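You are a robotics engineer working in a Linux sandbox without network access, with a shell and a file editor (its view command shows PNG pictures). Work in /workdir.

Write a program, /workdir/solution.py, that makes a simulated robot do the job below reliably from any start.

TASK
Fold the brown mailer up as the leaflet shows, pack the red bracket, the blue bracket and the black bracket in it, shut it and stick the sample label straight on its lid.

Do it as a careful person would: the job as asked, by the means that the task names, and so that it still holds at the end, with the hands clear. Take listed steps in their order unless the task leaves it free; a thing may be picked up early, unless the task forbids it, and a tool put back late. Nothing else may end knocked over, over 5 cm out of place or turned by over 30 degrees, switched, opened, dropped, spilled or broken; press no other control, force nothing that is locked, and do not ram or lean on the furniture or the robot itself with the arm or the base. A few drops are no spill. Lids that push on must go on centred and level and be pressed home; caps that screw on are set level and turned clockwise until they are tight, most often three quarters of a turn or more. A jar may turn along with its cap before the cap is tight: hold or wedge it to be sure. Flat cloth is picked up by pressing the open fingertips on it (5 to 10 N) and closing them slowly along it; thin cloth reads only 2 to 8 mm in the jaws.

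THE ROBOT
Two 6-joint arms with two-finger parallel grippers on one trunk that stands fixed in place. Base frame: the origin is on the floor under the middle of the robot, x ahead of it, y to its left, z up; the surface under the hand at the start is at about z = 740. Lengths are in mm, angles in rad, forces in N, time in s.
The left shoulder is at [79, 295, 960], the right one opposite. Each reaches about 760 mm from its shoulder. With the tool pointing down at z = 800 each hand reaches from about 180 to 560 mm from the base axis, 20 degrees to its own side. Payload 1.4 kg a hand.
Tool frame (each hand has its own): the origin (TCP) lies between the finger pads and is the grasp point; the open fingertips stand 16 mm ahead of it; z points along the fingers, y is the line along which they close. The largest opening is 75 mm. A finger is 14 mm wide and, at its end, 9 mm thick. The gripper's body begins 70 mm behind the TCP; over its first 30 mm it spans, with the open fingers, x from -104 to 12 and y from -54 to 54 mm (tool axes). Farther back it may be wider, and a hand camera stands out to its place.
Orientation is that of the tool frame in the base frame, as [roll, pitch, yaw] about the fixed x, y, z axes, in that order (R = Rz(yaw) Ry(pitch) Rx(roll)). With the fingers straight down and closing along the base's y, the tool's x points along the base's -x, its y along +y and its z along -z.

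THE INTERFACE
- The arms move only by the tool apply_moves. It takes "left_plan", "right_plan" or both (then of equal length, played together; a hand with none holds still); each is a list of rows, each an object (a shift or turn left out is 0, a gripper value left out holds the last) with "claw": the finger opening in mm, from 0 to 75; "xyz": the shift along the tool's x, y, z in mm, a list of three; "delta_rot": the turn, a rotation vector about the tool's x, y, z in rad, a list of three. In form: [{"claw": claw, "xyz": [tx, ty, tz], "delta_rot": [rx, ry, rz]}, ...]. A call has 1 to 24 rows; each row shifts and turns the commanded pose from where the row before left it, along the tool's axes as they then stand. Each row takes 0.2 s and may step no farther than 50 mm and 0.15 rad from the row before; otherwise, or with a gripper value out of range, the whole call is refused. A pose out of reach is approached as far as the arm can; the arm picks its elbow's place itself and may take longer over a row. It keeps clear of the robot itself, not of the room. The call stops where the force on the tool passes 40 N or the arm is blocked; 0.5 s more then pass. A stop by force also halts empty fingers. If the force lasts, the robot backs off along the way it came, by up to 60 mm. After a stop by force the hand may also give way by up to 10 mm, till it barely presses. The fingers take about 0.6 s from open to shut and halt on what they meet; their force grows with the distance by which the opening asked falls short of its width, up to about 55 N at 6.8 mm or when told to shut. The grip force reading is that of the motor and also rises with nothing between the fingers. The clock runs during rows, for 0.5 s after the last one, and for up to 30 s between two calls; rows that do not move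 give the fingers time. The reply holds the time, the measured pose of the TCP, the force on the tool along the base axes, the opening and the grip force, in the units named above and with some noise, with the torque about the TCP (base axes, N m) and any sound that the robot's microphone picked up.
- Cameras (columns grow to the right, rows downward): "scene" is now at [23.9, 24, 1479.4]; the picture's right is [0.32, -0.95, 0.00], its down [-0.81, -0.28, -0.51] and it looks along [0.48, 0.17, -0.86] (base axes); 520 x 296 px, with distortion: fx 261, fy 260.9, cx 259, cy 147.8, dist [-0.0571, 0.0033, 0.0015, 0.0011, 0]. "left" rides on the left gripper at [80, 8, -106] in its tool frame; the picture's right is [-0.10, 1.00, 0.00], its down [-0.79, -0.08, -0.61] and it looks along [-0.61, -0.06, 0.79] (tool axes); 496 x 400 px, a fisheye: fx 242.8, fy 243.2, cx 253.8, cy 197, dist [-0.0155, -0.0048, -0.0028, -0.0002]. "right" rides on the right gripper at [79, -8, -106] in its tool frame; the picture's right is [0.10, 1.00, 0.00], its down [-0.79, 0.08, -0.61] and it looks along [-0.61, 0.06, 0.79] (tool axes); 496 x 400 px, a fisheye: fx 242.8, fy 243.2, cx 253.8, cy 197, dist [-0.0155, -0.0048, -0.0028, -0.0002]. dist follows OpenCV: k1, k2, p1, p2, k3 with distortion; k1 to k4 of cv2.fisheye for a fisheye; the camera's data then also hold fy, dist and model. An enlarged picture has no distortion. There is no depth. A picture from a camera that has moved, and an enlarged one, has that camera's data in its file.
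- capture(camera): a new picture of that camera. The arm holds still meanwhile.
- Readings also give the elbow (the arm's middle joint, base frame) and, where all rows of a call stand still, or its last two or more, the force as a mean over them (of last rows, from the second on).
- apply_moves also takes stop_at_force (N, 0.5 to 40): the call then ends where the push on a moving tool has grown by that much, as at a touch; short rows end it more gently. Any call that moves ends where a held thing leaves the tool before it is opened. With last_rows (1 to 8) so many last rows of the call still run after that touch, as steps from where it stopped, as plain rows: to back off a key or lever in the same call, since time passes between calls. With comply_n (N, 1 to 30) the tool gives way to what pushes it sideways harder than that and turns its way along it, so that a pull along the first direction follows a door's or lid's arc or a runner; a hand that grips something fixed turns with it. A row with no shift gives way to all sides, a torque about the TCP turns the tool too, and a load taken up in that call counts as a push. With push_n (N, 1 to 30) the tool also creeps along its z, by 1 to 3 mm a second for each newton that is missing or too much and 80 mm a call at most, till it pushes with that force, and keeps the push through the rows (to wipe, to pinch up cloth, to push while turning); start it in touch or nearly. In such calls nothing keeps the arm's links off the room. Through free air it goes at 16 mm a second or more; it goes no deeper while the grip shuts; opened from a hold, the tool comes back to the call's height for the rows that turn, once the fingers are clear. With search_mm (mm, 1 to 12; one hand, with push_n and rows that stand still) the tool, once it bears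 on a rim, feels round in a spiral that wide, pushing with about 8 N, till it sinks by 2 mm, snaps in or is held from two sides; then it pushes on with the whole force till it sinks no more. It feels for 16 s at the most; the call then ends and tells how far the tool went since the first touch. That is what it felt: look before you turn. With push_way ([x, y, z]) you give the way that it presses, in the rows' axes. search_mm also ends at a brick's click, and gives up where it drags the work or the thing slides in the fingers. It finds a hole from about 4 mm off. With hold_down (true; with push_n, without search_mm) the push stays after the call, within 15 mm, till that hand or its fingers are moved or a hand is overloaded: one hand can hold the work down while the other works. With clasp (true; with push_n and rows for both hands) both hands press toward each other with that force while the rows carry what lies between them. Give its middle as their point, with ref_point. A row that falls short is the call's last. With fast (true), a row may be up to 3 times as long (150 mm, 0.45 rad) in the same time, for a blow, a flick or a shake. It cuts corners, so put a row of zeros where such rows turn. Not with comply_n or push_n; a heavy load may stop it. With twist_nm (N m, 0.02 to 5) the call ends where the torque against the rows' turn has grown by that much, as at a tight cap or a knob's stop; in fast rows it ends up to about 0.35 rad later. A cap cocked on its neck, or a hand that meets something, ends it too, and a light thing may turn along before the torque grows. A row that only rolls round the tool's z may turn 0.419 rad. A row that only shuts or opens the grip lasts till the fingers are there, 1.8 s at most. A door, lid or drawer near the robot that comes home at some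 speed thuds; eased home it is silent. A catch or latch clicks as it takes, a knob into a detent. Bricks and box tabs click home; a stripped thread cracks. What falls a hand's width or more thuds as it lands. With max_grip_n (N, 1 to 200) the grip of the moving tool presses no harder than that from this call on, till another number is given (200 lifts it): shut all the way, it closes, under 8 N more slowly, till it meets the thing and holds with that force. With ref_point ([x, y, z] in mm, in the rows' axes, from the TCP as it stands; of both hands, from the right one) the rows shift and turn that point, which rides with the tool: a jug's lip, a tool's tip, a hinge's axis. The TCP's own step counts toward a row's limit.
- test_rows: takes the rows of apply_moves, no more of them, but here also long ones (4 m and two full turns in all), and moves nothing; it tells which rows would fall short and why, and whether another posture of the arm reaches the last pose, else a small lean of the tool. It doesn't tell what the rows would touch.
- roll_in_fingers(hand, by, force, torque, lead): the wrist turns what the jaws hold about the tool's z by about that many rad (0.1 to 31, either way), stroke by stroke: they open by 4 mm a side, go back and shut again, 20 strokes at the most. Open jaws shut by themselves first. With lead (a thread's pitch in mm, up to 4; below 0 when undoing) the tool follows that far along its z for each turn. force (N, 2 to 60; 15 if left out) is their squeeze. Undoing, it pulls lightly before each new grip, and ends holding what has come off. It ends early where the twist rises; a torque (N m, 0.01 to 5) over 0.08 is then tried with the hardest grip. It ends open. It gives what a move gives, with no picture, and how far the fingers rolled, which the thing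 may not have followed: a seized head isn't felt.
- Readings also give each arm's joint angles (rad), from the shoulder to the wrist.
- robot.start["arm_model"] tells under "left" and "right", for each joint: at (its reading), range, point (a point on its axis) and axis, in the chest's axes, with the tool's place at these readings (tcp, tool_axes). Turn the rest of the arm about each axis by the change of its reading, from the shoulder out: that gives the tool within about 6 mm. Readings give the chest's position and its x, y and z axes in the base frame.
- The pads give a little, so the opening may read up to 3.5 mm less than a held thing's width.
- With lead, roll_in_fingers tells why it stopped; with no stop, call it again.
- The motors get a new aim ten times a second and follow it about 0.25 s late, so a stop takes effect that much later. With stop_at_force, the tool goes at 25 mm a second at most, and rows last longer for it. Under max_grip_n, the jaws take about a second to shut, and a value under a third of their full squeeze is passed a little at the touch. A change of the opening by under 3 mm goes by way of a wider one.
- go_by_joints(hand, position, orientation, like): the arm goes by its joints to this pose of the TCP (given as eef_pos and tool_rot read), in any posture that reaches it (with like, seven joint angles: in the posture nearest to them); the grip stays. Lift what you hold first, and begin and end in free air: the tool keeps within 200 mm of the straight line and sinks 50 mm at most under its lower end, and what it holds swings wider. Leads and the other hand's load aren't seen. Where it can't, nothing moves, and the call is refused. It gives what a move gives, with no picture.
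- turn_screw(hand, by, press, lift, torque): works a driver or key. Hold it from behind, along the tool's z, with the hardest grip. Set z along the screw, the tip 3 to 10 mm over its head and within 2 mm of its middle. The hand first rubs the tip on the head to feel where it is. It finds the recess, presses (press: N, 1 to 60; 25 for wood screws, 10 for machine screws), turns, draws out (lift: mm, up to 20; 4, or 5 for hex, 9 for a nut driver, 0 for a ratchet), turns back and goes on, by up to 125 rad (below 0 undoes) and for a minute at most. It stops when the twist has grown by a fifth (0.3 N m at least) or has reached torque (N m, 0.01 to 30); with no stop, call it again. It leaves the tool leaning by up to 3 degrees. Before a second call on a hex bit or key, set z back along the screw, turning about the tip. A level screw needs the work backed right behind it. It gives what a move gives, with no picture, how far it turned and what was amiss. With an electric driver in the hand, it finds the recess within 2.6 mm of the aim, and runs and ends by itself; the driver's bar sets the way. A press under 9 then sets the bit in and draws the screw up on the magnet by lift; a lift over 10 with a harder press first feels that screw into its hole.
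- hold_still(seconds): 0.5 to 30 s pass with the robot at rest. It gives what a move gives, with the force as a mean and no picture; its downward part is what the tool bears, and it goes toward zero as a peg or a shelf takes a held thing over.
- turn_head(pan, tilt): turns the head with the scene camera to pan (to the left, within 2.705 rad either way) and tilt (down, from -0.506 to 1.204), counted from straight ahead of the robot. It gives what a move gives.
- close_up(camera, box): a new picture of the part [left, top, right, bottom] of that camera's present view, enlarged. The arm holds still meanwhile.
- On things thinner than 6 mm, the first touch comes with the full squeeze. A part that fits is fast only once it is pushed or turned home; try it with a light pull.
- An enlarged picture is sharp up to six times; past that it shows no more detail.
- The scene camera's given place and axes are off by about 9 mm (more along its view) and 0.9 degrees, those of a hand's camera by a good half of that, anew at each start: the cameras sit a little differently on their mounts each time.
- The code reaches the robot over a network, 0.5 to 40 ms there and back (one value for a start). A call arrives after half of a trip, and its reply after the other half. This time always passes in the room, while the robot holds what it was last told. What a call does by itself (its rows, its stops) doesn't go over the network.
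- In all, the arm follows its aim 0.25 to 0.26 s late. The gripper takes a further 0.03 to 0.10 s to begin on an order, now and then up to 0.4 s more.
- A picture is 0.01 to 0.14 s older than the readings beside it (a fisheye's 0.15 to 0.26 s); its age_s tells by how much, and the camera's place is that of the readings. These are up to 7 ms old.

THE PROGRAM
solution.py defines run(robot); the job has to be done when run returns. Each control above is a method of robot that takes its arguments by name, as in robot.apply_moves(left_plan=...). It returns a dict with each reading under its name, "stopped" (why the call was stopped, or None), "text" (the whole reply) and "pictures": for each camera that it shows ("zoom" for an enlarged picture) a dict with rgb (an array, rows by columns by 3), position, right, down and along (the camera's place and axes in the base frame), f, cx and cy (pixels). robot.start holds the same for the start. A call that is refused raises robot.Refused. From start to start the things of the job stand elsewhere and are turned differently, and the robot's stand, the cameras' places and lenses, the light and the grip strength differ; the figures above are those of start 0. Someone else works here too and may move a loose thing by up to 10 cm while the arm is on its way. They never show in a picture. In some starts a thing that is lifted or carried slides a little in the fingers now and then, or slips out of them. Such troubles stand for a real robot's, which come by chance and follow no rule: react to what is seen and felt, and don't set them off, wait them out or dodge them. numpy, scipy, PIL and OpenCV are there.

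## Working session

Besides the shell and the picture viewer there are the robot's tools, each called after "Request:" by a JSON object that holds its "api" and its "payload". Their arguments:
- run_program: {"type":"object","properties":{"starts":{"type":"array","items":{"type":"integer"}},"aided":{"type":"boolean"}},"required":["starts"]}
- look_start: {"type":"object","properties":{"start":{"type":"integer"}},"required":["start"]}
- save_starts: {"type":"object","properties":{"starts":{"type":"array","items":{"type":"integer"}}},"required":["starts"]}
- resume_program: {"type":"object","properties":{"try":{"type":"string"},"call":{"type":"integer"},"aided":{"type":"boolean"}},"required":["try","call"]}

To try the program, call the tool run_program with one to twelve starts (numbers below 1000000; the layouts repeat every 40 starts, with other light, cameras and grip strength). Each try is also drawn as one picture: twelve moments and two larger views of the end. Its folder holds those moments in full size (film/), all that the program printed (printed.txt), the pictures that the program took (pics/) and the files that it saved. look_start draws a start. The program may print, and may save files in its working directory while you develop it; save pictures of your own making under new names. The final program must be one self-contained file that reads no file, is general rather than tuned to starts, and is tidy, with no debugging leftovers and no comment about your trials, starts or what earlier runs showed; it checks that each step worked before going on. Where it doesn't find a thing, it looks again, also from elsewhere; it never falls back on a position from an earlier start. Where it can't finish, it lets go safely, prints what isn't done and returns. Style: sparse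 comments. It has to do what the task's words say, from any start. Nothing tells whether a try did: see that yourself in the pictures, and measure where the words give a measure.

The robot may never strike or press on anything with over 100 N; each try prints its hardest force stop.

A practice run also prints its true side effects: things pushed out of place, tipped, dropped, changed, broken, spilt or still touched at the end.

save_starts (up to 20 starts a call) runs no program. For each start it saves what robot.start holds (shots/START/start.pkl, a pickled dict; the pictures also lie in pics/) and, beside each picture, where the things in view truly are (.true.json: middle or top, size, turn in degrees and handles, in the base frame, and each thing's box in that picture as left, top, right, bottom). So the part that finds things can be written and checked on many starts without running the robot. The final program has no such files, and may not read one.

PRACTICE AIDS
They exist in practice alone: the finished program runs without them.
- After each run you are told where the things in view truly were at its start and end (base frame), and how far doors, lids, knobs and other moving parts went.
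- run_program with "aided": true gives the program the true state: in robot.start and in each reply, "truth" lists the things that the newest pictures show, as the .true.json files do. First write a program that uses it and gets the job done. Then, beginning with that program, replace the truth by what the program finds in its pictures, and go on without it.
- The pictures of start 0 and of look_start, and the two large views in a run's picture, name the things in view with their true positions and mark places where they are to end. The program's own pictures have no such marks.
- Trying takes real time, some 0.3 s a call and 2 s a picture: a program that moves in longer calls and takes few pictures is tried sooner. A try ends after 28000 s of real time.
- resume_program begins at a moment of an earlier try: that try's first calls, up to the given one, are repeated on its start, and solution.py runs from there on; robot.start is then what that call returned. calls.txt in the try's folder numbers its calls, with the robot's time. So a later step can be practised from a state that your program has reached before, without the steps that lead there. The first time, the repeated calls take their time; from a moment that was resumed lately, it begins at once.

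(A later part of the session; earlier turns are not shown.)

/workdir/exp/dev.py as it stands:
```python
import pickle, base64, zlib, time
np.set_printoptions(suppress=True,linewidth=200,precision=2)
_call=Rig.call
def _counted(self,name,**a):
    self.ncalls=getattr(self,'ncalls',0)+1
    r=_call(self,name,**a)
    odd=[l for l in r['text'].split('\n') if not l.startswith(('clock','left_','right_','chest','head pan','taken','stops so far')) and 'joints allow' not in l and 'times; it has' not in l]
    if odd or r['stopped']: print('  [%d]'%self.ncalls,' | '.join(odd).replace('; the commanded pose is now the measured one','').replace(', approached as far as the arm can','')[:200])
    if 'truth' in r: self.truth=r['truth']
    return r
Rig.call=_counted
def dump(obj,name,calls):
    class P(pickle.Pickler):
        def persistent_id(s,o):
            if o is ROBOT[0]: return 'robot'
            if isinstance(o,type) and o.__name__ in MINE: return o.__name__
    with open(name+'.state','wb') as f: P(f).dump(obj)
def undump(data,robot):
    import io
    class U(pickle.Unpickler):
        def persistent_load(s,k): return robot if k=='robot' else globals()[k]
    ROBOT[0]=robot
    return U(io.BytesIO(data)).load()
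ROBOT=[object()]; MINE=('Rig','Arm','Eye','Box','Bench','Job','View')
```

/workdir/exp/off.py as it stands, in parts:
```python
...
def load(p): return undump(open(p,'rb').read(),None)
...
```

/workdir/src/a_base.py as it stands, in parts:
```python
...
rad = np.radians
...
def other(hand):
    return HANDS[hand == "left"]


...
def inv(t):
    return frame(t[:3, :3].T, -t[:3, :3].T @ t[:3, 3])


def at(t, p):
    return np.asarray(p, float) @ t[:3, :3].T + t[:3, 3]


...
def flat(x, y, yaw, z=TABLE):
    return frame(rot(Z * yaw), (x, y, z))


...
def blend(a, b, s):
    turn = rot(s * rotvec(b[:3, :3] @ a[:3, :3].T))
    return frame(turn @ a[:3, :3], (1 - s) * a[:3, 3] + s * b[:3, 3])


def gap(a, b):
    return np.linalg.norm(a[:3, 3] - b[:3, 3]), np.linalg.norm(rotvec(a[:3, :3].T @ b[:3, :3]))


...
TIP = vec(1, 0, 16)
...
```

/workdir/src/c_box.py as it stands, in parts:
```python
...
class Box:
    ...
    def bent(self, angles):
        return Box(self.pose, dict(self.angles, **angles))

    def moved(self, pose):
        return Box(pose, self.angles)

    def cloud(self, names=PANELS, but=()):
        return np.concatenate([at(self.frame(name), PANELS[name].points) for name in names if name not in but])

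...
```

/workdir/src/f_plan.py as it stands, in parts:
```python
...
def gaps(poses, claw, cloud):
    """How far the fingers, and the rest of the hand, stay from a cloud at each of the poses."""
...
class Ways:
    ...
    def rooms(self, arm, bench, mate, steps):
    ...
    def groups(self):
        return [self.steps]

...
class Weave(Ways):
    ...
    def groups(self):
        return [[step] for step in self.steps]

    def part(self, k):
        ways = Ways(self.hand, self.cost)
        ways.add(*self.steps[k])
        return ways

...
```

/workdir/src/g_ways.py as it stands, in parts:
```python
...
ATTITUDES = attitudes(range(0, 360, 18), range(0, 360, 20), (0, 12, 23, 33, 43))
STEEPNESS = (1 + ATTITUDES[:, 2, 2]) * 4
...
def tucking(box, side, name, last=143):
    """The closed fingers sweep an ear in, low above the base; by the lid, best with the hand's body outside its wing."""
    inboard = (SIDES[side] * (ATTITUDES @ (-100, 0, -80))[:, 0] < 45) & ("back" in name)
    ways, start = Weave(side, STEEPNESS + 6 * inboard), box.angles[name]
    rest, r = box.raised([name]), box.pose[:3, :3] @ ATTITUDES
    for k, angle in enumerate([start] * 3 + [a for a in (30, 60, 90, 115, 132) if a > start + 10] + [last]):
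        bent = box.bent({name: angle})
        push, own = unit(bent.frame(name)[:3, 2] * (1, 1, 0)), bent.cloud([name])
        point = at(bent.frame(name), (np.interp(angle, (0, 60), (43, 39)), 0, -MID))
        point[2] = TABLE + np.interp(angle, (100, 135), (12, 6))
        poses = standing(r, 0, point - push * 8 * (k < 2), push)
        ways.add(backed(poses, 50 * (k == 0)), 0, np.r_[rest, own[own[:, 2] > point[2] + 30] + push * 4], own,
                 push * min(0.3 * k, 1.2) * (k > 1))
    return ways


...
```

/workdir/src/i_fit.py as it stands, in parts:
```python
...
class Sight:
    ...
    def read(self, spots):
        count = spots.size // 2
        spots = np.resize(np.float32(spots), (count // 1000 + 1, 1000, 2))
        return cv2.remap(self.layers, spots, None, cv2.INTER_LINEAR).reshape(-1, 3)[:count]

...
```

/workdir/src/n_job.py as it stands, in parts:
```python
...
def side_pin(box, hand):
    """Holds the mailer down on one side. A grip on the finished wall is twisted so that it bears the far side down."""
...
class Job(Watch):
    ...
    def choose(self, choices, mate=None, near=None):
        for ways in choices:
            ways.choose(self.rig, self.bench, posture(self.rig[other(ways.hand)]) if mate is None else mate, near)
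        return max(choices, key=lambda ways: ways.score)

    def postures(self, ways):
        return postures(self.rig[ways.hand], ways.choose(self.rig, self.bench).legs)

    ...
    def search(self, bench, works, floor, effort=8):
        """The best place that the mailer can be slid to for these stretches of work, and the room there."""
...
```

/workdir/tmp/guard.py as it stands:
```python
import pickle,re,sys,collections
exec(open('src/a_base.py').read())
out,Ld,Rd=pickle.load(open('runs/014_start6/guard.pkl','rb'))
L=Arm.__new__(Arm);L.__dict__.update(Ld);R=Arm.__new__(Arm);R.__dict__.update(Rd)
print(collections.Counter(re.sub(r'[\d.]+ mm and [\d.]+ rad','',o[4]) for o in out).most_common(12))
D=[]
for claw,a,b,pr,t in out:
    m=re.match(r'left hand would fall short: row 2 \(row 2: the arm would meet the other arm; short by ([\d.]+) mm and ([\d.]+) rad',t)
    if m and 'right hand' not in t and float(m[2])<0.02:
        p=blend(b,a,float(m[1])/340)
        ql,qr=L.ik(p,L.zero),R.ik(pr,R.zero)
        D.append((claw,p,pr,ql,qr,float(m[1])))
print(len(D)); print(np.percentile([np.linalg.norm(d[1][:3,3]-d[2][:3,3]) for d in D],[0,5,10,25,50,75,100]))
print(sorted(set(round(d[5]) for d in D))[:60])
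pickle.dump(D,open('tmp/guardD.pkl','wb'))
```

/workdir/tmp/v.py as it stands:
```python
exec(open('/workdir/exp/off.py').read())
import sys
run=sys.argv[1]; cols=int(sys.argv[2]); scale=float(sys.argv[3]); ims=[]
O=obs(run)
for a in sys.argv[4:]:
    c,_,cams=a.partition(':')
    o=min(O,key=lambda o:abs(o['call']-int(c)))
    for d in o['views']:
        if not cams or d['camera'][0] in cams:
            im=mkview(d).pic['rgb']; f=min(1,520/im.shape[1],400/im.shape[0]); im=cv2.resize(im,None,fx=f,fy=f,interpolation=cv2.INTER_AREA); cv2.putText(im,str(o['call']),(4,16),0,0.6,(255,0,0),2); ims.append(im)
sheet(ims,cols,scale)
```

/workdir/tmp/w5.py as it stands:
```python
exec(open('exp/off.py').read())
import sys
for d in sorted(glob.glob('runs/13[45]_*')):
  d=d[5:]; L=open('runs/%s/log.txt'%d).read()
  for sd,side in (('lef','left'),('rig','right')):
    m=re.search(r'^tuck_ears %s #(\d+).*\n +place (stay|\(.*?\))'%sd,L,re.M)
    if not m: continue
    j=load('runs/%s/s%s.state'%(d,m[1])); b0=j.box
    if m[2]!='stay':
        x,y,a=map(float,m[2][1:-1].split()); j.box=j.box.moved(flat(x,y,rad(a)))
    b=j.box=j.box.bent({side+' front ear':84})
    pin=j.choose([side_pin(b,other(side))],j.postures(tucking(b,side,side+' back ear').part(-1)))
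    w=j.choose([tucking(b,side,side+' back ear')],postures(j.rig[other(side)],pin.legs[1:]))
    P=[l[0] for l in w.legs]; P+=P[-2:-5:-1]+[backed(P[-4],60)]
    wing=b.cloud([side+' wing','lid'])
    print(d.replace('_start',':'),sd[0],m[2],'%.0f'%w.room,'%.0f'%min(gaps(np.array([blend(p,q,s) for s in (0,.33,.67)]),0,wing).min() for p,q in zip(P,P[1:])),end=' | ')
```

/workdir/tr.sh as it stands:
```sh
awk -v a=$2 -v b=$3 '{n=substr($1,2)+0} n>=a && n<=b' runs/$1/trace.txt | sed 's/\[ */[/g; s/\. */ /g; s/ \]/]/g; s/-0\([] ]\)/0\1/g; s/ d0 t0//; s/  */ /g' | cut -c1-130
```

```bash
cd /workdir && cat > tmp/w9.py <<'EOF'
exec(open('exp/off.py').read())
for d,pl in (('134_start59',(420,230,-120)),('135_start43',(400,130,-120)),('136_start30',(460,255,-130)),('136_start26',(440,205,-130)),('136_start27',(420,155,-120)),('135_start45',(420,205,-90))):
    L=open('runs/%s/log.txt'%d).read(); side='right'
    m=re.search(r'^tuck_ears rig #(\d+)',L,re.M)
    j=load('runs/%s/s%s.state'%(d,m[1])); j.box=j.box.moved(flat(pl[0],pl[1],rad(pl[2])))
    b=j.box=j.box.bent({side+' front ear':84})
    pin=j.choose([side_pin(b,other(side))],j.postures(tucking(b,side,side+' back ear').part(-1)))
    mate=postures(j.rig[other(side)],pin.legs[1:])
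    w=j.choose([tucking(b,side,side+' back ear')],mate)
    wing=b.cloud([side+' wing','lid']); loc=at(inv(b.pose),b.cloud([side+' wing']))
    print(d,pl,'room %.0f'%w.room,'wing',loc.min(0).round(),loc.max(0).round())
    out=(ATTITUDES@(-100,0,-80))[:,0]>45
    P=[l[0] for l in w.legs]
    for k,st in enumerate(w.groups()):
        f=w.rooms(j.rig[side],j.bench,mate,st)
        T=inv(b.pose)@P[k]
        print('   ',k,'best %.0f out %.0f'%(f.max(),f[out].max()),'tip',at(T,TIP).round(),'body',at(T,(-45,0,-100)).round(),'z',T[:3,2].round(2),'x',T[:3,0].round(2),'mid %.0f'%(gaps(np.array([blend(P[k-1],P[k],s) for s in (.25,.5,.75)]),0,wing).min() if k else 0))
EOF
OMP_NUM_THREADS=1 python3 tmp/w9.py; grep -n "ATTITUDES =" -B8 -A4 src/*.py | head -40
```

```text
134_start59 (420, 230, -120) room 2 wing [83. 64. 62.] [130.  77. 162.]
    0 best 28 out 27 tip [148.  88.  62.] body [218. 126. 159.] z [-0.39  0.   -0.92] x [-0.54 -0.81  0.23] mid 0
    1 best 9 out 7 tip [128.  88.  16.] body [197. 110. 118.] z [-0.37  0.13 -0.92] x [-0.57 -0.82  0.11] mid 10
    2 best 9 out 2 tip [130.  81.  16.] body [200. 118. 113.] z [-0.39  0.   -0.92] x [-0.54 -0.81  0.23] mid 6
    3 best 10 out 10 tip [131.  47.  18.] body [215.  64. 108.] z [-0.51  0.19 -0.84] x [-0.55 -0.82  0.15] mid -1
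    4 best 15 out 15 tip [119.  31.  18.] body [208.  48. 104.] z [-0.64  0.23 -0.73] x [-0.32 -0.95 -0.02] mid 18
    5 best 12 out 12 tip [101.  21.  19.] body [180.  10. 116.] z [-0.52  0.44 -0.73] x [-0.39 -0.89 -0.26] mid 12
    6 best 4 out 3 tip [82. 20. 17.] body [149.  10. 122.] z [-0.52  0.44 -0.73] x [-0.13 -0.89 -0.44] mid -0
    7 best 6 out 0 tip [72. 24. 13.] body [111.  -7. 127.] z [-0.64  0.23 -0.73] x [ 0.76  0.09 -0.64] mid -8
    8 best 8 out -4 tip [66. 27. 13.] body [105.  -4. 127.] z [-0.64  0.23 -0.73] x [ 0.76  0.09 -0.64] mid 13
135_start43 (400, 130, -120) room -7 wing [83. 62. 62.] [130.  74. 162.]
    0 best 28 out 28 tip [147.  87.  62.] body [206. 131. 163.] z [-0.39  0.   -0.92] x [-0.28 -0.95  0.12] mid 0
    1 best 12 out 8 tip [128.  87.  16.] body [186. 131. 117.] z [-0.39  0.   -0.92] x [-0.28 -0.95  0.12] mid 11
    2 best 10 out 8 tip [130.  79.  18.] body [205. 123. 107.] z [-0.54  0.   -0.84] x [-0.26 -0.95  0.17] mid 13
    3 best 8 out 6 tip [130.  46.  18.] body [205.  90. 107.] z [-0.54  0.   -0.84] x [-0.26 -0.95  0.17] mid 2
    4 best 10 out 9 tip [119.  30.  18.] body [203.  46. 108.] z [-0.51  0.19 -0.84] x [-0.55 -0.82  0.15] mid 7
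    5 best 11 out 11 tip [101.  20.  18.] body [190.   6. 105.] z [-0.52  0.44 -0.73] x [-0.6  -0.8  -0.05] mid 16
    6 best 5 out 5 tip [82. 19. 16.] body [171.   5. 103.] z [-0.52  0.44 -0.73] x [-0.6  -0.8  -0.05] mid 15
    7 best 5 out -0 tip [71. 24. 13.] body [159.  10. 100.] z [-0.52  0.44 -0.73] x [-0.6  -0.8  -0.05] mid 3
    8 best 7 out -5 tip [65. 27. 12.] body [153.  13.  99.] z [-0.52  0.44 -0.73] x [-0.6  -0.8  -0.05] mid -5
136_start30 (460, 255, -130) room 1 wing [83. 62. 62.] [130.  75. 162.]
    0 best 28 out 27 tip [160.  75.  55.] body [249.  91. 141.] z [-0.64  0.23 -0.73] x [-0.32 -0.95 -0.02] mid 0
    1 best 11 out 9 tip [128.  86.  18.] body [217. 103. 104.] z [-0.64  0.23 -0.73] x [-0.32 -0.95 -0.02] mid 20
    2 best 9 out 5 tip [130.  80.  18.] body [205. 123. 107.] z [-0.54  0.   -0.84] x [-0.26 -0.95  0.17] mid 6
    3 best 10 out 10 tip [130.  46.  19.] body [220.  90.  94.] z [-0.68  0.   -0.73] x [-0.23 -0.95  0.21] mid 6
    4 best 15 out 15 tip [119.  31.  18.] body [208.  47. 104.] z [-0.64  0.23 -0.73] x [-0.32 -0.95 -0.02] mid 21
    5 best 11 out 11 tip [101.  20.  19.] body [180.  10. 116.] z [-0.52  0.44 -0.73] x [-0.39 -0.89 -0.26] mid 12
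    6 best 4 out 3 tip [82. 19. 17.] body [149.  10. 122.] z [-0.52  0.44 -0.73] x [-0.13 -0.89 -0.44] mid -2
    7 best 5 out -4 tip [72. 23. 13.] body [111.  -8. 127.] z [-0.64  0.23 -0.73] x [ 0.76  0.09 -0.64] mid -9
    8 best 5 out -5 tip [66. 27. 13.] body [105.  -4. 127.] z [-0.64  0.23 -0.73] x [ 0.76  0.09 -0.64] mid 12
136_start26 (440, 205, -130) room 2 wing [83. 61. 62.] [130.  77. 162.]
    0 best 26 out 22 tip [156.  86.  60.] body [231. 130. 149.] z [-0.54  0.   -0.84] x [-0.26 -0.95  0.17] mid 0
    1 best 18 out 11 tip [128.  86.  18.] body [203. 130. 107.] z [-0.54  0.   -0.84] x [-0.26 -0.95  0.17] mid 18
    2 best 14 out 8 tip [130.  79.  18.] body [205. 122. 107.] z [-0.54  0.   -0.84] x [-0.26 -0.95  0.17] mid 11
    3 best 8 out 8 tip [131.  47.  17.] body [205.  69. 115.] z [-0.51  0.19 -0.84] x [-0.31 -0.95 -0.02] mid 2
    4 best 14 out 14 tip [120.  31.  17.] body [194.  53. 115.] z [-0.51  0.19 -0.84] x [-0.31 -0.95 -0.02] mid 8
    5 best 11 out 11 tip [101.  20.  19.] body [180.   9. 116.] z [-0.52  0.44 -0.73] x [-0.39 -0.89 -0.26] mid 7
    6 best 5 out 2 tip [82. 19. 17.] body [149.   9. 122.] z [-0.52  0.44 -0.73] x [-0.13 -0.89 -0.44] mid -1
    7 best 5 out -3 tip [72. 23. 13.] body [111.  -8. 127.] z [-0.64  0.23 -0.73] x [ 0.76  0.09 -0.64] mid -8
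    8 best 7 out -5 tip [66. 26. 13.] body [105.  -5. 127.] z [-0.64  0.23 -0.73] x [ 0.76  0.09 -0.64] mid 11
136_start27 (420, 155, -120) room -3 wing [83. 62. 62.] [131.  74. 162.]
    0 best 27 out 26 tip [148.  87.  62.] body [206. 131. 163.] z [-0.39  0.   -0.92] x [-0.28 -0.95  0.12] mid 0
    1 best 20 out 8 tip [128.  87.  16.] body [187. 131. 117.] z [-0.39  0.   -0.92] x [-0.28 -0.95  0.12] mid 12
    2 best 13 out 7 tip [130.  79.  16.] body [188. 123. 117.] z [-0.39  0.   -0.92] x [-0.28 -0.95  0.12] mid 9
    3 best 8 out 5 tip [131.  47.  17.] body [205.  69. 115.] z [-0.51  0.19 -0.84] x [-0.31 -0.95 -0.02] mid -5
    4 best 12 out 12 tip [119.  31.  18.] body [207.  16. 105.] z [-0.52  0.44 -0.73] x [-0.6  -0.8  -0.05] mid 14
    5 best 12 out 12 tip [101.  20.  18.] body [190.   6. 105.] z [-0.52  0.44 -0.73] x [-0.6  -0.8  -0.05] mid 28
    6 best 6 out 6 tip [82. 20. 16.] body [171.   6. 103.] z [-0.52  0.44 -0.73] x [-0.6  -0.8  -0.05] mid 15
    7 best 5 out -1 tip [71. 24. 14.] body [129.  -8. 120.] z [-0.34  0.59 -0.73] x [-0.4  -0.8  -0.46] mid -3
    8 best 7 out -5 tip [64. 29. 12.] body [ 96.  -7. 127.] z [-0.34  0.59 -0.73] x [ 0.18 -0.72 -0.67] mid 5
135_start45 (420, 205, -90) room 4 wing [83. 61. 62.] [130.  76. 162.]
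    0 best 27 out 27 tip [163.  86.  56.] body [252. 130. 131.] z [-0.68  0.   -0.73] x [-0.23 -0.95  0.21] mid 0
    1 best 17 out 17 tip [129.  86.  19.] body [218. 130.  94.] z [-0.68  0.   -0.73] x [-0.23 -0.95  0.21] mid 23
    2 best 11 out 11 tip [130.  78.  19.] body [220. 122.  94.] z [-0.68  0.   -0.73] x [-0.23 -0.95  0.21] mid 16
    3 best 11 out 11 tip [130.  45.  19.] body [220.  89.  94.] z [-0.68  0.   -0.73] x [-0.23 -0.95  0.21] mid 18
    4 best 12 out 12 tip [119.  30.  19.] body [208.  73.  94.] z [-0.68  0.   -0.73] x [-0.23 -0.95  0.21] mid 18
    5 best 12 out 12 tip [101.  19.  18.] body [194.  26. 101.] z [-0.51  0.19 -0.84] x [-0.72 -0.62  0.3 ] mid 14
    6 best 6 out 6 tip [83. 19. 17.] body [188.  21.  84.] z [-0.64  0.23 -0.73] x [-0.67 -0.64  0.38] mid 17
    7 best 6 out 6 tip [71. 23. 14.] body [176.  26.  82.] z [-0.64  0.23 -0.73] x [-0.67 -0.64  0.38] mid 13
    8 best 7 out 4 tip [65. 27. 14.] body [170.  30.  81.] z [-0.64  0.23 -0.73] x [-0.67 -0.64  0.38] mid 5
src/g_ways.py-11-    """Every combination of the values, as one array for each of them."""
src/g_ways.py-12-    return vec(*product(*values)).T
src/g_ways.py-13-
src/g_ways.py-14-
src/g_ways.py-15-def attitudes(cameras, towards, tilts):
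src/g_ways.py-16-    return attitude(*vec(*[(c, a, t) for c in cameras for t in tilts for a in (towards if t else [0])]).T)
src/g_ways.py-17-
src/g_ways.py-18-
src/g_ways.py:19:ATTITUDES = attitudes(range(0, 360, 18), range(0, 360, 20), (0, 12, 23, 33, 43))
src/g_ways.py-20-STEEPNESS = (1 + ATTITUDES[:, 2, 2]) * 4
src/g_ways.py-21-LEVEL = np.concatenate([attitudes((a, a + 180), [a], (8, 18, 26, 34, 42)) for a in range(0, 360, 15)])
src/g_ways.py-22-
src/g_ways.py-23-
```

```bash
cd /workdir && sed -i 's/STEEPNESS + 6 \* inboard/STEEPNESS + 12 * inboard/' src/g_ways.py && export OMP_NUM_THREADS=1 && (timeout 100 python3 tmp/w5.py > tmp/w5.out 2>&1 &) ; cd /workdir; bash tr.sh 136_start33 596 628 | cut -c1-230; ls runs/136_start33/pics | sed -n 150,200p | tr '\n' ' '
```

```text
#599 m l [-31 -23 17] err [-1 1 1] [0 0 0] w35 8/36 g0 F3 
#600 m l [-31 -20 6] err [-1 0 1] [0 0 0] w35 8/36 g0 F5 
#601 m l [-31 -21 4] err [-1 -1 -1] [0 0 0] w35 8/36 g0 F17 
#606 m r [197 -1 5] err [9 -3 0] [-1 -1 0] w74 9/75 g0 F4 
#607 m r [196 -2 4] err [9 -4 -2] [-1 -2 0] w74 9/75 g0 F6 
#608 m r [179 -3 4] err [9 -6 -2] [-1 -2 0] w74 8/75 g1 F7 
#609 m r [172 -4 6] err [-3 -6 1] [-1 0 1] w74 8/75 g1 F7 
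#611 m r [112 9 48] err [-62 7 26] [3 13 3] w74 9/75 g0 F2 
#612 m r [101 12 128] err [-11 3 10] [1 5 1] w74 9/75 g0 F3 
#619 m r [185 4 7] err [-4 1 2] [0 1 0] w74 9/75 g0 F7 
#620 m r [185 2 4] err [-3 0 -2] [0 0 0] w74 7/75 g0 F5 
#621 m r [178 2 4] err [7 0 -2] [0 -2 0] w74 9/75 g1 F8 
#622 m r [171 2 6] err [-4 0 0] [0 0 0] w74 9/75 g1 F8 
#624 m r [117 6 42] err [-56 4 20] [3 10 3] w74 9/75 g0 F1 
#625 m r [116 8 115] err [-1 2 4] [1 2 0] w74 9/75 g0 F7 
246_left.png 247_right.json 247_right.png 248_zoom.json 248_zoom.png 250_zoom.json 250_zoom.png 251_left.json 251_left.png 261_zoom.json 261_zoom.png 262_left.json 262_left.png 263_right.json 263_right.png 265_zoom.json 265_zoom.png 266_left.json 266_left.png 299_zoom.json 299_zoom.png 300_left.json 300_left.png 301_right.json 301_right.png 304_zoom.json 304_zoom.png 305_left.json 305_left.png 314_zoom.json 314_zoom.png 315_left.json 315_left.png 316_right.json 316_right.png 320_zoom.json 320_zoom.png 321_right.json 321_right.png 327_zoom.json 327_zoom.png 328_left.json 328_left.png 336_zoom.json 336_zoom.png 337_left.json 337_left.png 340_zoom.json 340_zoom.png 341_left.json 341_left.png 
```

```bash
cd /workdir && ls runs/136_start33/pics | grep png | awk -F_ '$1>=575 && $1<=630' | tr '\n' ' '; python3 tmp/v.py 136_start33 3 1.0 604:s 605:r 613:s 614:r 626:s 627:r 2>&1 | tail -2; cat tmp/w5.out
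```

```text
576_zoom.png 577_right.png 587_zoom.png 588_left.png 589_right.png 592_zoom.png 593_left.png 601_zoom.png 602_right.png 609_zoom.png 610_right.png 612_zoom.png 613_right.png 621_zoom.png 622_right.png 629_zoom.png 630_left.png 
```

View /workdir/tmp/m.png

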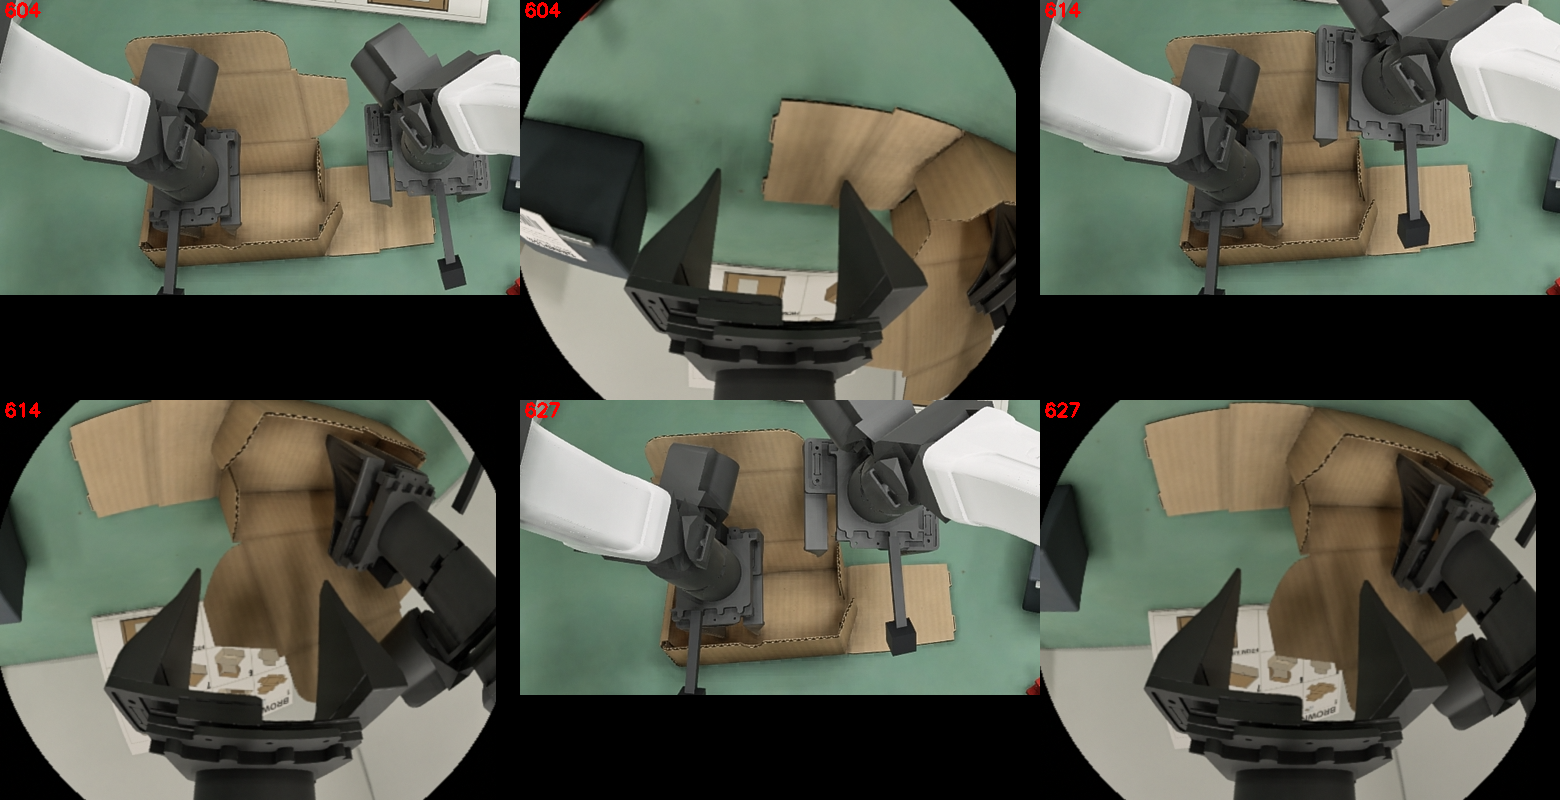

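```bash
cd /workdir && cat tr.sh; bash tr.sh 136_start33 326 336 | cut -c1-120; echo; bash tr.sh 136_start33 690 800 | grep "m r" | cut -c1-120; for s in 28 29 32 34 35; do n=$(grep -m1 "^raise_flap rig" runs/136_start$s/log.txt | sed 's/.*#\([0-9]*\).*/\1/'); echo "== $s $n"; bash tr.sh 136_start$s $n $((n+45)) | grep "m r" | grep w7 | head -6 | cut -c1-120; done; cat tmp/w5.out
```

```text
awk -v a=$2 -v b=$3 '{n=substr($1,2)+0} n>=a && n<=b' runs/$1/trace.txt | sed 's/\[ */[/g; s/\. */ /g; s/ \]/]/g; s/-0\([] ]\)/0\1/g; s/ d0 t0//; s/  */ /g' | cut -c1-130
#330 m l [-189 2 7] err [0 0 2] [0 0 0] w75 1/75 g0 F4 
#331 m l [-189 1 6] err [-1 -1 0] [0 0 0] w74 9/75 g0 F8 
#332 m l [-176 1 5] err [-6 -1 -1] [0 2 1] w75 3/75 g0 F6 
#333 m l [-173 1 6] err [2 -1 0] [0 0 0] w75 3/75 g0 F9 
#334 m l [-172 3 20] err [2 1 -2] [0 0 0] w75 3/75 g0 F8 
#335 m l [-131 5 51] err [-2 2 -1] [0 1 0] w26 2/26 g1 F3 
#336 w l [-131 5 51] err [-2 2 0] [0 1 0] w26 2/26 g1 F2 

#690 m r [127 5 110] err [2 0 1] [0 1 0] w74 9/75 g0 F3 
#697 m r [188 6 6] err [0 4 1] [0 0 0] w74 9/75 g0 F5 
#698 m r [186 3 4] err [-2 1 -2] [1 0 1] w74 8/75 g0 F10 
#699 m r [177 2 3] err [6 0 -2] [0 -2 0] w75 0/75 g1 F9 
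#700 m r [170 1 6] err [-4 -1 0] [0 0 1] w75 0/75 g1 F8 
#702 m r [117 4 42] err [-56 2 21] [2 10 3] w74 9/75 g0 F2 
#703 m r [117 4 113] err [0 0 0] [0 1 0] w74 9/75 g0 F3 
#710 m r [188 4 6] err [-1 2 1] [1 0 0] w74 9/75 g0 F3 
#711 m r [186 3 6] err [-1 1 0] [0 0 0] w74 9/75 g0 F6 
#713 m r [172 -1 6] err [1 -3 0] [0 -1 1] w75 0/75 g1 F4 
#714 m r [170 -1 7] err [-5 -3 1] [0 0 1] w75 0/75 g1 F8 
#716 m r [114 7 43] err [-59 5 21] [3 11 3] w74 8/75 g0 F2 
#717 m r [113 9 118] err [-1 2 5] [1 1 0] w74 8/75 g0 F2 
#724 m r [186 5 7] err [-3 3 2] [0 1 0] w74 8/75 g0 F1 
#725 m r [186 4 3] err [-2 2 -3] [0 0 0] w74 7/75 g0 F6 
#726 m r [181 4 3] err [10 2 -3] [0 -2 0] w74 8/75 g1 F11 
#727 m r [171 2 6] err [-4 0 0] [0 0 1] w74 8/75 g1 F15 
#729 m r [122 5 40] err [-52 3 18] [2 10 3] w74 5/75 g0 F5 
#730 m r [123 4 111] err [2 -1 1] [0 1 0] w74 5/75 g0 F2 
#755 m r [22 -59 46] err [-6 2 7] [1 1 0] w26 3/26 g0 F2 
#756 m r [23 -58 43] err [-5 3 4] [1 1 0] w26 3/26 g0 F6 
#758 m r [-3 -29 43] err [-4 1 3] [1 1 0] w2 6/0 g54 F4 
#760 m r [56 -63 75] err [-1 2 1] [0 1 -1] w26 0/26 g0 F13 
#776 m r [182 2 7] err [-6 -1 2] [0 1 0] w75 1/75 g0 F2 
#777 m r [183 1 5] err [-5 -1 -1] [0 1 0] w75 0/75 g0 F5 
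#778 m r [174 -1 4] err [3 -3 -2] [-1 -1 0] w75 1/75 g0 F8 
#780 m r [171 1 6] err [-3 -1 0] [0 0 0] w75 1/75 g0 F7 
#782 m r [120 7 46] err [-53 5 24] [3 11 2] w75 1/75 g0 F10 
#783 m r [122 9 119] err [2 3 3] [0 1 0] w75 1/75 g0 F1 
#790 m r [186 5 7] err [-3 3 3] [1 0 0] w75 1/75 g0 F2 
#791 m r [187 4 4] err [-1 2 -1] [0 0 0] w75 0/75 g0 F5 
#792 m r [177 1 5] err [6 -1 -1] [0 -1 0] w75 1/75 g0 F5 
#793 m r [171 0 6] err [-3 -2 0] [1 0 0] w75 1/75 g0 F7 
#795 m r [115 4 46] err [-59 2 25] [2 12 2] w75 1/75 g0 F8 
#796 m r [113 6 119] err [-1 1 3] [0 1 0] w75 1/75 g0 F4 
== 28 647
#674 m r [190 3 7] err [1 1 2] [0 0 0] w74 9/75 g0 F4 
#675 m r [189 1 5] err [2 -1 -1] [0 -1 0] w74 9/75 g0 F7 
#676 m r [179 1 5] err [8 -1 -1] [0 -2 0] w75 0/75 g0 F10 
#677 m r [173 1 7] err [-1 -1 1] [0 0 1] w75 0/75 g0 F9 
#678 m r [172 1 19] err [-1 -1 -3] [0 0 1] w75 0/75 g1 F7 
#681 m r [162 2 103] err [-2 0 -2] [0 0 0] w72 7/72 g0 F3 
== 29 562
#588 m r [192 0 5] err [4 -2 0] [0 -1 0] w75 0/75 g0 F4 
#589 m r [193 0 4] err [5 -2 -2] [0 -1 0] w75 0/75 g0 F5 
#590 m r [175 -3 4] err [5 -5 -1] [-1 -1 0] w75 0/75 g0 F8 
#591 m r [172 -3 5] err [-2 -5 -1] [-1 0 1] w75 0/75 g0 F9 
#592 m r [172 -3 17] err [-2 -5 -5] [-1 0 1] w75 0/75 g0 F8 
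#595 m r [162 2 102] err [-2 0 -3] [0 0 0] w71 9/72 g0 F3 
== 32 749
#775 m r [195 -2 6] err [6 -4 1] [-1 -1 0] w74 9/75 g0 F3 
#776 m r [193 -3 5] err [6 -5 -1] [-1 -1 0] w74 9/75 g0 F5 
#777 m r [180 -4 4] err [9 -6 -2] [-1 -2 -1] w74 9/75 g1 F8 
#778 m r [171 -4 6] err [-3 -6 0] [-1 0 1] w74 9/75 g0 F10 
#779 m r [171 -3 16] err [-3 -5 -5] [-1 0 1] w74 9/75 g0 F8 
#782 m r [162 0 102] err [-2 -2 -4] [-1 0 0] w72 3/72 g0 F6 
== 34 667
#694 m r [188 1 6] err [-1 -1 1] [0 0 0] w75 2/75 g0 F3 
#695 m r [188 2 6] err [0 -1 0] [0 0 0] w75 2/75 g0 F6 
#696 m r [178 -1 5] err [7 -3 -1] [0 -1 0] w75 2/75 g1 F10 
#697 m r [172 -3 7] err [-3 -5 1] [0 0 0] w75 2/75 g0 F7 
#698 m r [170 -3 19] err [-3 -5 -3] [-1 0 1] w75 2/75 g0 F7 
#701 m r [163 1 106] err [-1 -2 0] [0 0 0] w71 8/72 g0 F9 
== 35 713
#739 m r [192 2 7] err [4 0 2] [0 0 0] w75 0/75 g0 F5 
#740 m r [192 1 6] err [4 -1 0] [0 -1 0] w75 0/75 g0 F7 
#741 m r [179 0 5] err [8 -2 -1] [-1 -2 0] w75 0/75 g0 F9 
#742 m r [172 0 7] err [-2 -2 1] [0 0 0] w75 0/75 g0 F9 
#743 m r [171 0 18] err [-2 -2 -4] [-1 0 1] w75 0/75 g1 F8 
#746 m r [161 3 102] err [-3 1 -4] [0 0 0] w72 1/72 g0 F2 
```

```bash
cd /workdir && cat tmp/w5.out; echo; grep -l "stays flat" runs/13[1-6]_*/log.txt runs/12*_*/log.txt 2>/dev/null| tr '\n' ' '; echo; for s in 28 29 31 32 34 35; do python3 lg.py 136:$s | cut -c1-330 | sed -n '1p;/^pack/,$p'; done
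```

```text
134:41 l (400 230 -90) 5 1 | 134:42 l (400 180 -100) 2 5 | 134:44 l (460 180 -80) 4 1 | 134:44 r (440 255 -100) -0 -0 | 134:47 l (500 80 -60) 0 0 | 134:51 l (360 180 -100) 5 1 | 134:51 r (400 205 -100) 3 3 | 134:52 l (520 105 -70) 1 1 | 134:52 r (440 155 -100) 1 1 | 134:53 l (400 155 -100) 6 4 | 134:56 l (440 205 -80) 4 2 | 134:59 l (400 205 -100) 4 1 | 134:59 r (420 230 -120) -6 -8 | 134:63 l (380 155 -90) 5 1 | 134:76 l (460 130 -80) 4 1 | 134:76 r (420 230 -100) 1 1 | 134:79 l (460 180 -70) -1 3 | 134:79 r (420 205 -120) -5 -10 | 135:43 l (340 280 -100) 4 4 | 135:43 r (400 130 -120) -7 -7 | 135:45 l (420 130 -90) 5 1 | 135:45 r (420 205 -90) 4 4 | 135:48 l (420 155 -80) 4 2 | 135:50 l (440 105 -90) 4 2 | 135:55 l (460 155 -80) 4 1 | 135:57 l (440 180 -90) 4 4 | 135:57 r (480 230 -100) 0 0 | 135:58 l (400 255 -90) 4 2 | 135:61 l (400 180 -100) 4 2 | 135:64 l (420 155 -90) 4 1 | 135:65 l (360 130 -110) 4 1 | 
runs/136_start33/log.txt runs/129_start40/log.txt runs/129_start44/log.txt runs/129_start46/log.txt runs/129_start52/log.txt runs/129_start56/log.txt 
== 136:28 
pack bla #957 2563s; place (400 30 -100) 19 ['-99'] 5s; #963 front=89 back=84; #985 (398 40 -98) d10 lw=3 rw=-7; #995 lid=3
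pack blu #999 2624s
== 136:29 
pack red #707 2036s; place (420 -20 -100) 16 ['-99'] 20s; red bracket in left off [ 2. -7.] 1.0
pack bla #749 2135s; black bracket in left off [6. 0.] -2.0; #776 ri=102
pack blu #776 2178s; #802 rt=83
fold_flaps #802 2220s; place (400 -120 -100) 12 [] 7s; #819 rw=-11; #836 tuck=-1 lw=-0 rw=32; #851 rw=173; #863 lid=-4 tuck=53 rw=170; #877 lw=35; #882 lw=31; #894 (400 -130 -94) d20 lw=172 rw=105; place (400 -120 -100) 12 ['4'] 6s; #902 (407 -128 -98) d13 lw=103 rw=110
shut #902 2500s; ERR#906 rw:111/104; #924 (409 -129 -101) d7 back=91 lid=81 tuck=82; ERR#924 tuck:82/95; #931 front=87 rw=117; ERR#931 rw:117/103
press_lid #931 2560s; #934 tuck=89; #943 lid=92 tuck=85
lay_label #943 2585s; no sample label in scene; lay_label left room -2; [962] right meet 6.0
WTT lay label on lid: arms are in each other's way; withdraw #962; #975 (417 -134 -99) d12 lw=87; ERR#975 lw:87/103; ERR#981 rw:117/103
smooth_label #981 2648s
== 136:31 
pack blu #884 2322s; place (440 30 -80) 16 ['-99'] 8s; #901 lw=2; #922 ri=97
pack red #926 2395s
WTT pack red bracket: fingers missed red bracket; withdraw #935; ERR#949 9views
pack red #967 2501s; red bracket in right off [-1. -5.] 5.0
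pack bla #994 2537s; carry right room 2
fold_flaps #1019 2569s; place (420 -45 -100) 7 [] 3s; #1022 front=86; #1053 rw=32; #1057 back=88 lid=-4; #1068 rw=173; #1080 tuck=53 lw=-0 rw=170; in bend
WTT fold wings and tuck: left hand has no room; withdraw #1082; #1093 lid=-1 rw=104
fold_flaps #1098 2729s
== 136:32 ; #118 front=-3
pack red #991 2567s; place (420 105 -90) 14 ['3'] 4s; carry right room 0
pack blu #1034 2626s
== 136:34 
pack red #798 2172s; place (400 -20 -100) 25 ['-99'] 7s; no red bracket in right; no red bracket in scene; red bracket in scene off [7. 0.] -1.0; no red bracket in right; no red bracket in scene; carry right room 0; #836 (398 62 -95) d85 tilt4 front=91 lid=-3; ERR#836 4views; #846 front=86 lid=-1
pack bla #850 2270s
pack blu #876 2310s
fold_flaps #902 2348s; place (420 -45 -100) 8 [] 4s; #938 lbe=93 lw=-1 rw=34; #942 rt=82; #952 (424 -52 -99) d5 rbe=91 rw=174; #964 tuck=54; #967 lbe=95; #977 lw=35 rbe=95; #996 (438 -61 -91) d29 lid=33 tuck=50 lw=170 rw=103; place (420 130 -80) 16 ['11'] 13s; #1003 lid=27 tuck=54 lw=105
shut #1003 2621s
== 136:35 
pack bla #855 2403s; black bracket in scene off [-2. -7.] -1.0; place (400 30 -110) 19 ['-99'] 7s; carry right room 2; #885 (406 40 -105) d14
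pack blu #899 2475s; carry left room 4
pack red #925 2509s; in carry; withdraw #926; #930 rfe=87; carry right room -2
pack red #951 2544s; carry left room 4; #963 lw=13; red bracket in scene off [-1. -7.] -1.0; #976 lfe=81
fold_flaps #976 2574s; place (420 -45 -100) 10 [] 2s; #979 front=88; #1000 lw=7 rw=-10; #1010 lw=3 rfe=84 rw=33; #1025 lid=-0 rw=174; #1037 tuck=54; #1040 lw=6; #1050 lw=32 rbe=95; #1068 (428 -61 -91) d29 back=87 lid=30 lw=170 rw=103; place (440 105 -80) 18 ['9'] 14s; #1076 lid=22 tuck=72 lw=104 rw=100; ERR#1076 tuck:72/54
shut #1076 2851s
```

```bash
cd /workdir && sed -i 's/STEEPNESS + 12 \* inboard/STEEPNESS + 4 * inboard/' src/g_ways.py && cat > tmp/w10.py <<'EOF'
exec(open('exp/off.py').read())
import sys
W=float(sys.argv[1]); _t=tucking
def tucking(b,s,n):
    w=_t(b,s,n); w.cost=STEEPNESS+(w.cost-STEEPNESS)/4*W; return w
for d,pl in (('134_start59',(420,230,-120)),('134_start79',(420,205,-120)),('135_start43',(400,130,-120)),('136_start30',(460,255,-130)),('136_start26',(440,205,-130)),('136_start27',(420,155,-120)),('136_start54',(420,255,-120)),('136_start37',(500,155,-120)),('135_start45',(420,205,-90))):
    L=open('runs/%s/log.txt'%d).read(); side='right'
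    m=re.search(r'^tuck_ears rig #(\d+)',L,re.M)
    j=load('runs/%s/s%s.state'%(d,m[1])); j.box=j.box.moved(flat(pl[0],pl[1],rad(pl[2])))
    b=j.box=j.box.bent({side+' front ear':84})
    pin=j.choose([side_pin(b,other(side))],j.postures(tucking(b,side,side+' back ear').part(-1)))
    mate=postures(j.rig[other(side)],pin.legs[1:]); wing=b.cloud([side+' wing','lid'])
    print(d,pl)
    for a in (None,50,64):
        w=j.choose([tucking(b if a is None else b.bent({'right back ear':a}),side,side+' back ear')],mate); P=[l[0] for l in w.legs]
        print('   ',a,'room %.0f'%w.room,'turn',' '.join('%.1f'%gap(p,q)[1] for p,q in zip(P,P[1:])),'mid',' '.join('%.0f'%gaps(np.array([blend(p,q,s) for s in (.25,.5,.75)]),0,wing).min() for p,q in zip(P,P[1:])))
EOF
export OMP_NUM_THREADS=1; python3 tmp/w10.py 0 > tmp/a.out & python3 tmp/w10.py 4 > tmp/b.out; wait; cat tmp/a.out; echo; cat tmp/b.out
```

```text
134_start59 (420, 230, -120)
    None room 4 turn 0.2 0.0 0.6 0.3 0.8 0.9 0.0 0.0 mid 18 13 9 8 -8 -2 17 13
    50 room 3 turn 0.3 0.0 0.3 0.0 0.6 0.3 mid 17 20 15 6 1 6
    64 room 3 turn 0.3 0.0 0.3 0.0 0.6 0.3 mid 19 22 15 6 1 6
134_start79 (420, 205, -120)
    None room 2 turn 0.2 0.3 0.6 0.3 0.8 0.9 0.4 0.3 mid 9 11 11 8 -8 -4 10 6
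    50 room 3 turn 0.3 0.0 0.0 0.3 0.6 0.3 mid 17 17 14 5 1 5
    64 room 2 turn 0.0 0.0 0.6 0.6 0.0 0.3 mid 28 20 11 8 8 6
135_start43 (400, 130, -120)
    None room 3 turn 0.0 0.3 0.0 0.5 0.8 0.9 0.4 0.3 mid 23 15 2 8 -8 -4 11 6
    50 room 3 turn 0.3 0.0 0.0 0.0 0.6 0.3 mid 21 8 5 6 1 4
    64 room 3 turn 0.2 0.0 0.3 0.0 0.6 0.3 mid 11 21 15 6 1 4
136_start30 (460, 255, -130)
    None room 4 turn 0.0 0.0 0.6 0.3 0.5 1.2 0.0 0.0 mid 26 15 10 9 -7 -3 17 12
    50 room 3 turn 0.0 0.0 0.4 0.9 0.6 0.0 mid 18 17 13 3 6 12
    64 room 3 turn 0.0 0.0 0.3 0.6 0.6 0.0 mid 28 28 23 5 6 12
136_start26 (440, 205, -130)
    None room 4 turn 0.0 0.0 0.2 0.4 0.5 1.2 0.4 0.3 mid 18 11 2 12 -5 -3 13 7
    50 room 2 turn 0.0 0.0 0.4 0.0 0.6 0.3 mid 21 17 14 6 2 4
    64 room 3 turn 0.0 0.0 0.6 0.3 0.3 0.3 mid 28 21 13 4 6 7
136_start27 (420, 155, -120)
    None room 2 turn 0.0 0.0 0.2 0.4 0.8 0.9 0.4 0.3 mid 12 9 -5 10 -8 -4 10 6
    50 room 3 turn 0.0 0.2 0.3 0.0 0.6 0.3 mid 21 20 15 6 1 5
    64 room 3 turn 0.0 0.0 0.6 0.6 0.0 0.3 mid 28 20 11 8 9 6
136_start54 (420, 255, -120)
    None room 1 turn 0.0 0.0 0.3 1.4 0.0 0.3 0.0 0.0 mid 27 16 7 -25 5 9 15 11
    50 room 2 turn 0.3 0.0 0.0 0.3 0.6 0.3 mid 18 16 14 6 1 4
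    64 room 2 turn 0.0 0.0 0.6 0.6 0.0 0.3 mid 27 21 10 8 8 6
136_start37 (500, 155, -120)
    None room 3 turn 0.0 0.0 0.4 0.3 1.6 0.0 0.0 0.0 mid 12 6 6 8 -18 13 9 6
    50 room 3 turn 0.0 0.0 0.3 1.2 0.0 0.0 mid 26 16 15 8 9 6
    64 room 2 turn 0.0 0.0 0.6 0.6 0.0 0.3 mid 21 21 7 4 3 4
135_start45 (420, 205, -90)
    None room 4 turn 0.0 0.0 0.0 0.0 0.6 0.2 0.0 0.0 mid 23 16 18 18 14 17 13 5
    50 room 4 turn 0.0 0.2 0.3 0.3 0.0 0.0 mid 28 28 28 20 13 5
    64 room 4 turn 0.0 0.0 0.3 0.3 0.0 0.0 mid 28 28 28 20 13 5

134_start59 (420, 230, -120)
    None room 2 turn 0.1 0.1 0.2 0.4 0.3 0.3 1.5 0.0 mid 10 6 -1 18 12 -0 -8 13
    50 room 3 turn 0.3 0.0 0.3 0.0 0.6 0.3 mid 17 20 15 6 1 6
    64 room 3 turn 0.3 0.0 0.3 0.0 0.6 0.3 mid 19 22 15 6 1 6
134_start79 (420, 205, -120)
    None room -1 turn 0.0 0.1 0.2 0.4 0.3 0.3 1.5 0.0 mid 9 4 1 17 11 -3 -10 11
    50 room 3 turn 0.3 0.0 0.0 0.3 0.6 0.3 mid 17 17 14 5 1 5
    64 room 3 turn 0.3 0.0 0.3 0.0 0.6 0.3 mid 18 22 13 6 1 5
135_start43 (400, 130, -120)
    None room -3 turn 0.0 0.2 0.0 0.3 0.3 0.0 0.5 0.6 mid 11 13 2 7 16 15 -3 5
    50 room 3 turn 0.2 0.0 0.0 0.0 0.6 0.3 mid 15 8 5 6 1 4
    64 room 3 turn 0.0 0.0 0.2 0.0 0.6 0.3 mid 7 7 9 6 1 4
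136_start30 (460, 255, -130)
    None room 1 turn 0.0 0.3 0.2 0.3 0.3 0.3 1.5 0.0 mid 20 6 6 21 12 -2 -9 12
    50 room -1 turn 0.0 0.0 0.4 0.0 0.6 0.0 mid 18 17 13 6 5 4
    64 room -1 turn 0.0 0.0 0.3 0.0 0.6 0.0 mid 24 22 14 6 5 4
136_start26 (440, 205, -130)
    None room 2 turn 0.0 0.0 0.2 0.0 0.3 0.3 1.5 0.0 mid 18 11 2 8 7 -1 -8 11
    50 room 2 turn 0.0 0.0 0.4 0.0 0.6 0.3 mid 21 17 14 6 2 4
    64 room 2 turn 0.0 0.0 0.3 0.0 0.6 0.3 mid 28 28 18 6 2 4
136_start27 (420, 155, -120)
    None room -3 turn 0.0 0.0 0.2 0.4 0.0 0.0 0.5 0.6 mid 12 9 -5 14 28 15 -3 5
    50 room 3 turn 0.3 0.0 0.3 0.0 0.6 0.3 mid 24 22 15 6 1 5
    64 room 3 turn 0.3 0.0 0.3 0.0 0.6 0.3 mid 22 28 16 6 1 5
136_start54 (420, 255, -120)
    None room -1 turn 0.0 0.0 0.2 0.3 0.0 0.3 1.5 0.0 mid 11 9 -6 12 12 -4 -10 11
    50 room 2 turn 0.3 0.0 0.0 0.3 0.6 0.3 mid 18 16 14 6 1 4
    64 room 2 turn 0.0 0.0 0.0 0.3 0.6 0.3 mid 22 22 12 6 1 4
136_start37 (500, 155, -120)
    None room -3 turn 0.0 0.0 0.0 0.2 0.3 0.0 0.5 0.3 mid 8 4 -2 10 18 10 -10 2
    50 room -3 turn 0.0 0.0 0.2 0.0 0.5 0.3 mid 21 13 15 10 -10 2
    64 room -3 turn 0.0 0.0 0.0 0.0 0.5 0.3 mid 28 28 23 10 -10 2
135_start45 (420, 205, -90)
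    None room 4 turn 0.0 0.0 0.0 0.0 0.6 0.2 0.0 0.0 mid 23 16 18 18 14 17 13 5
    50 room 4 turn 0.0 0.2 0.3 0.3 0.0 0.0 mid 28 28 28 20 13 5
    64 room 4 turn 0.0 0.0 0.3 0.3 0.0 0.0 mid 28 28 28 20 13 5
```

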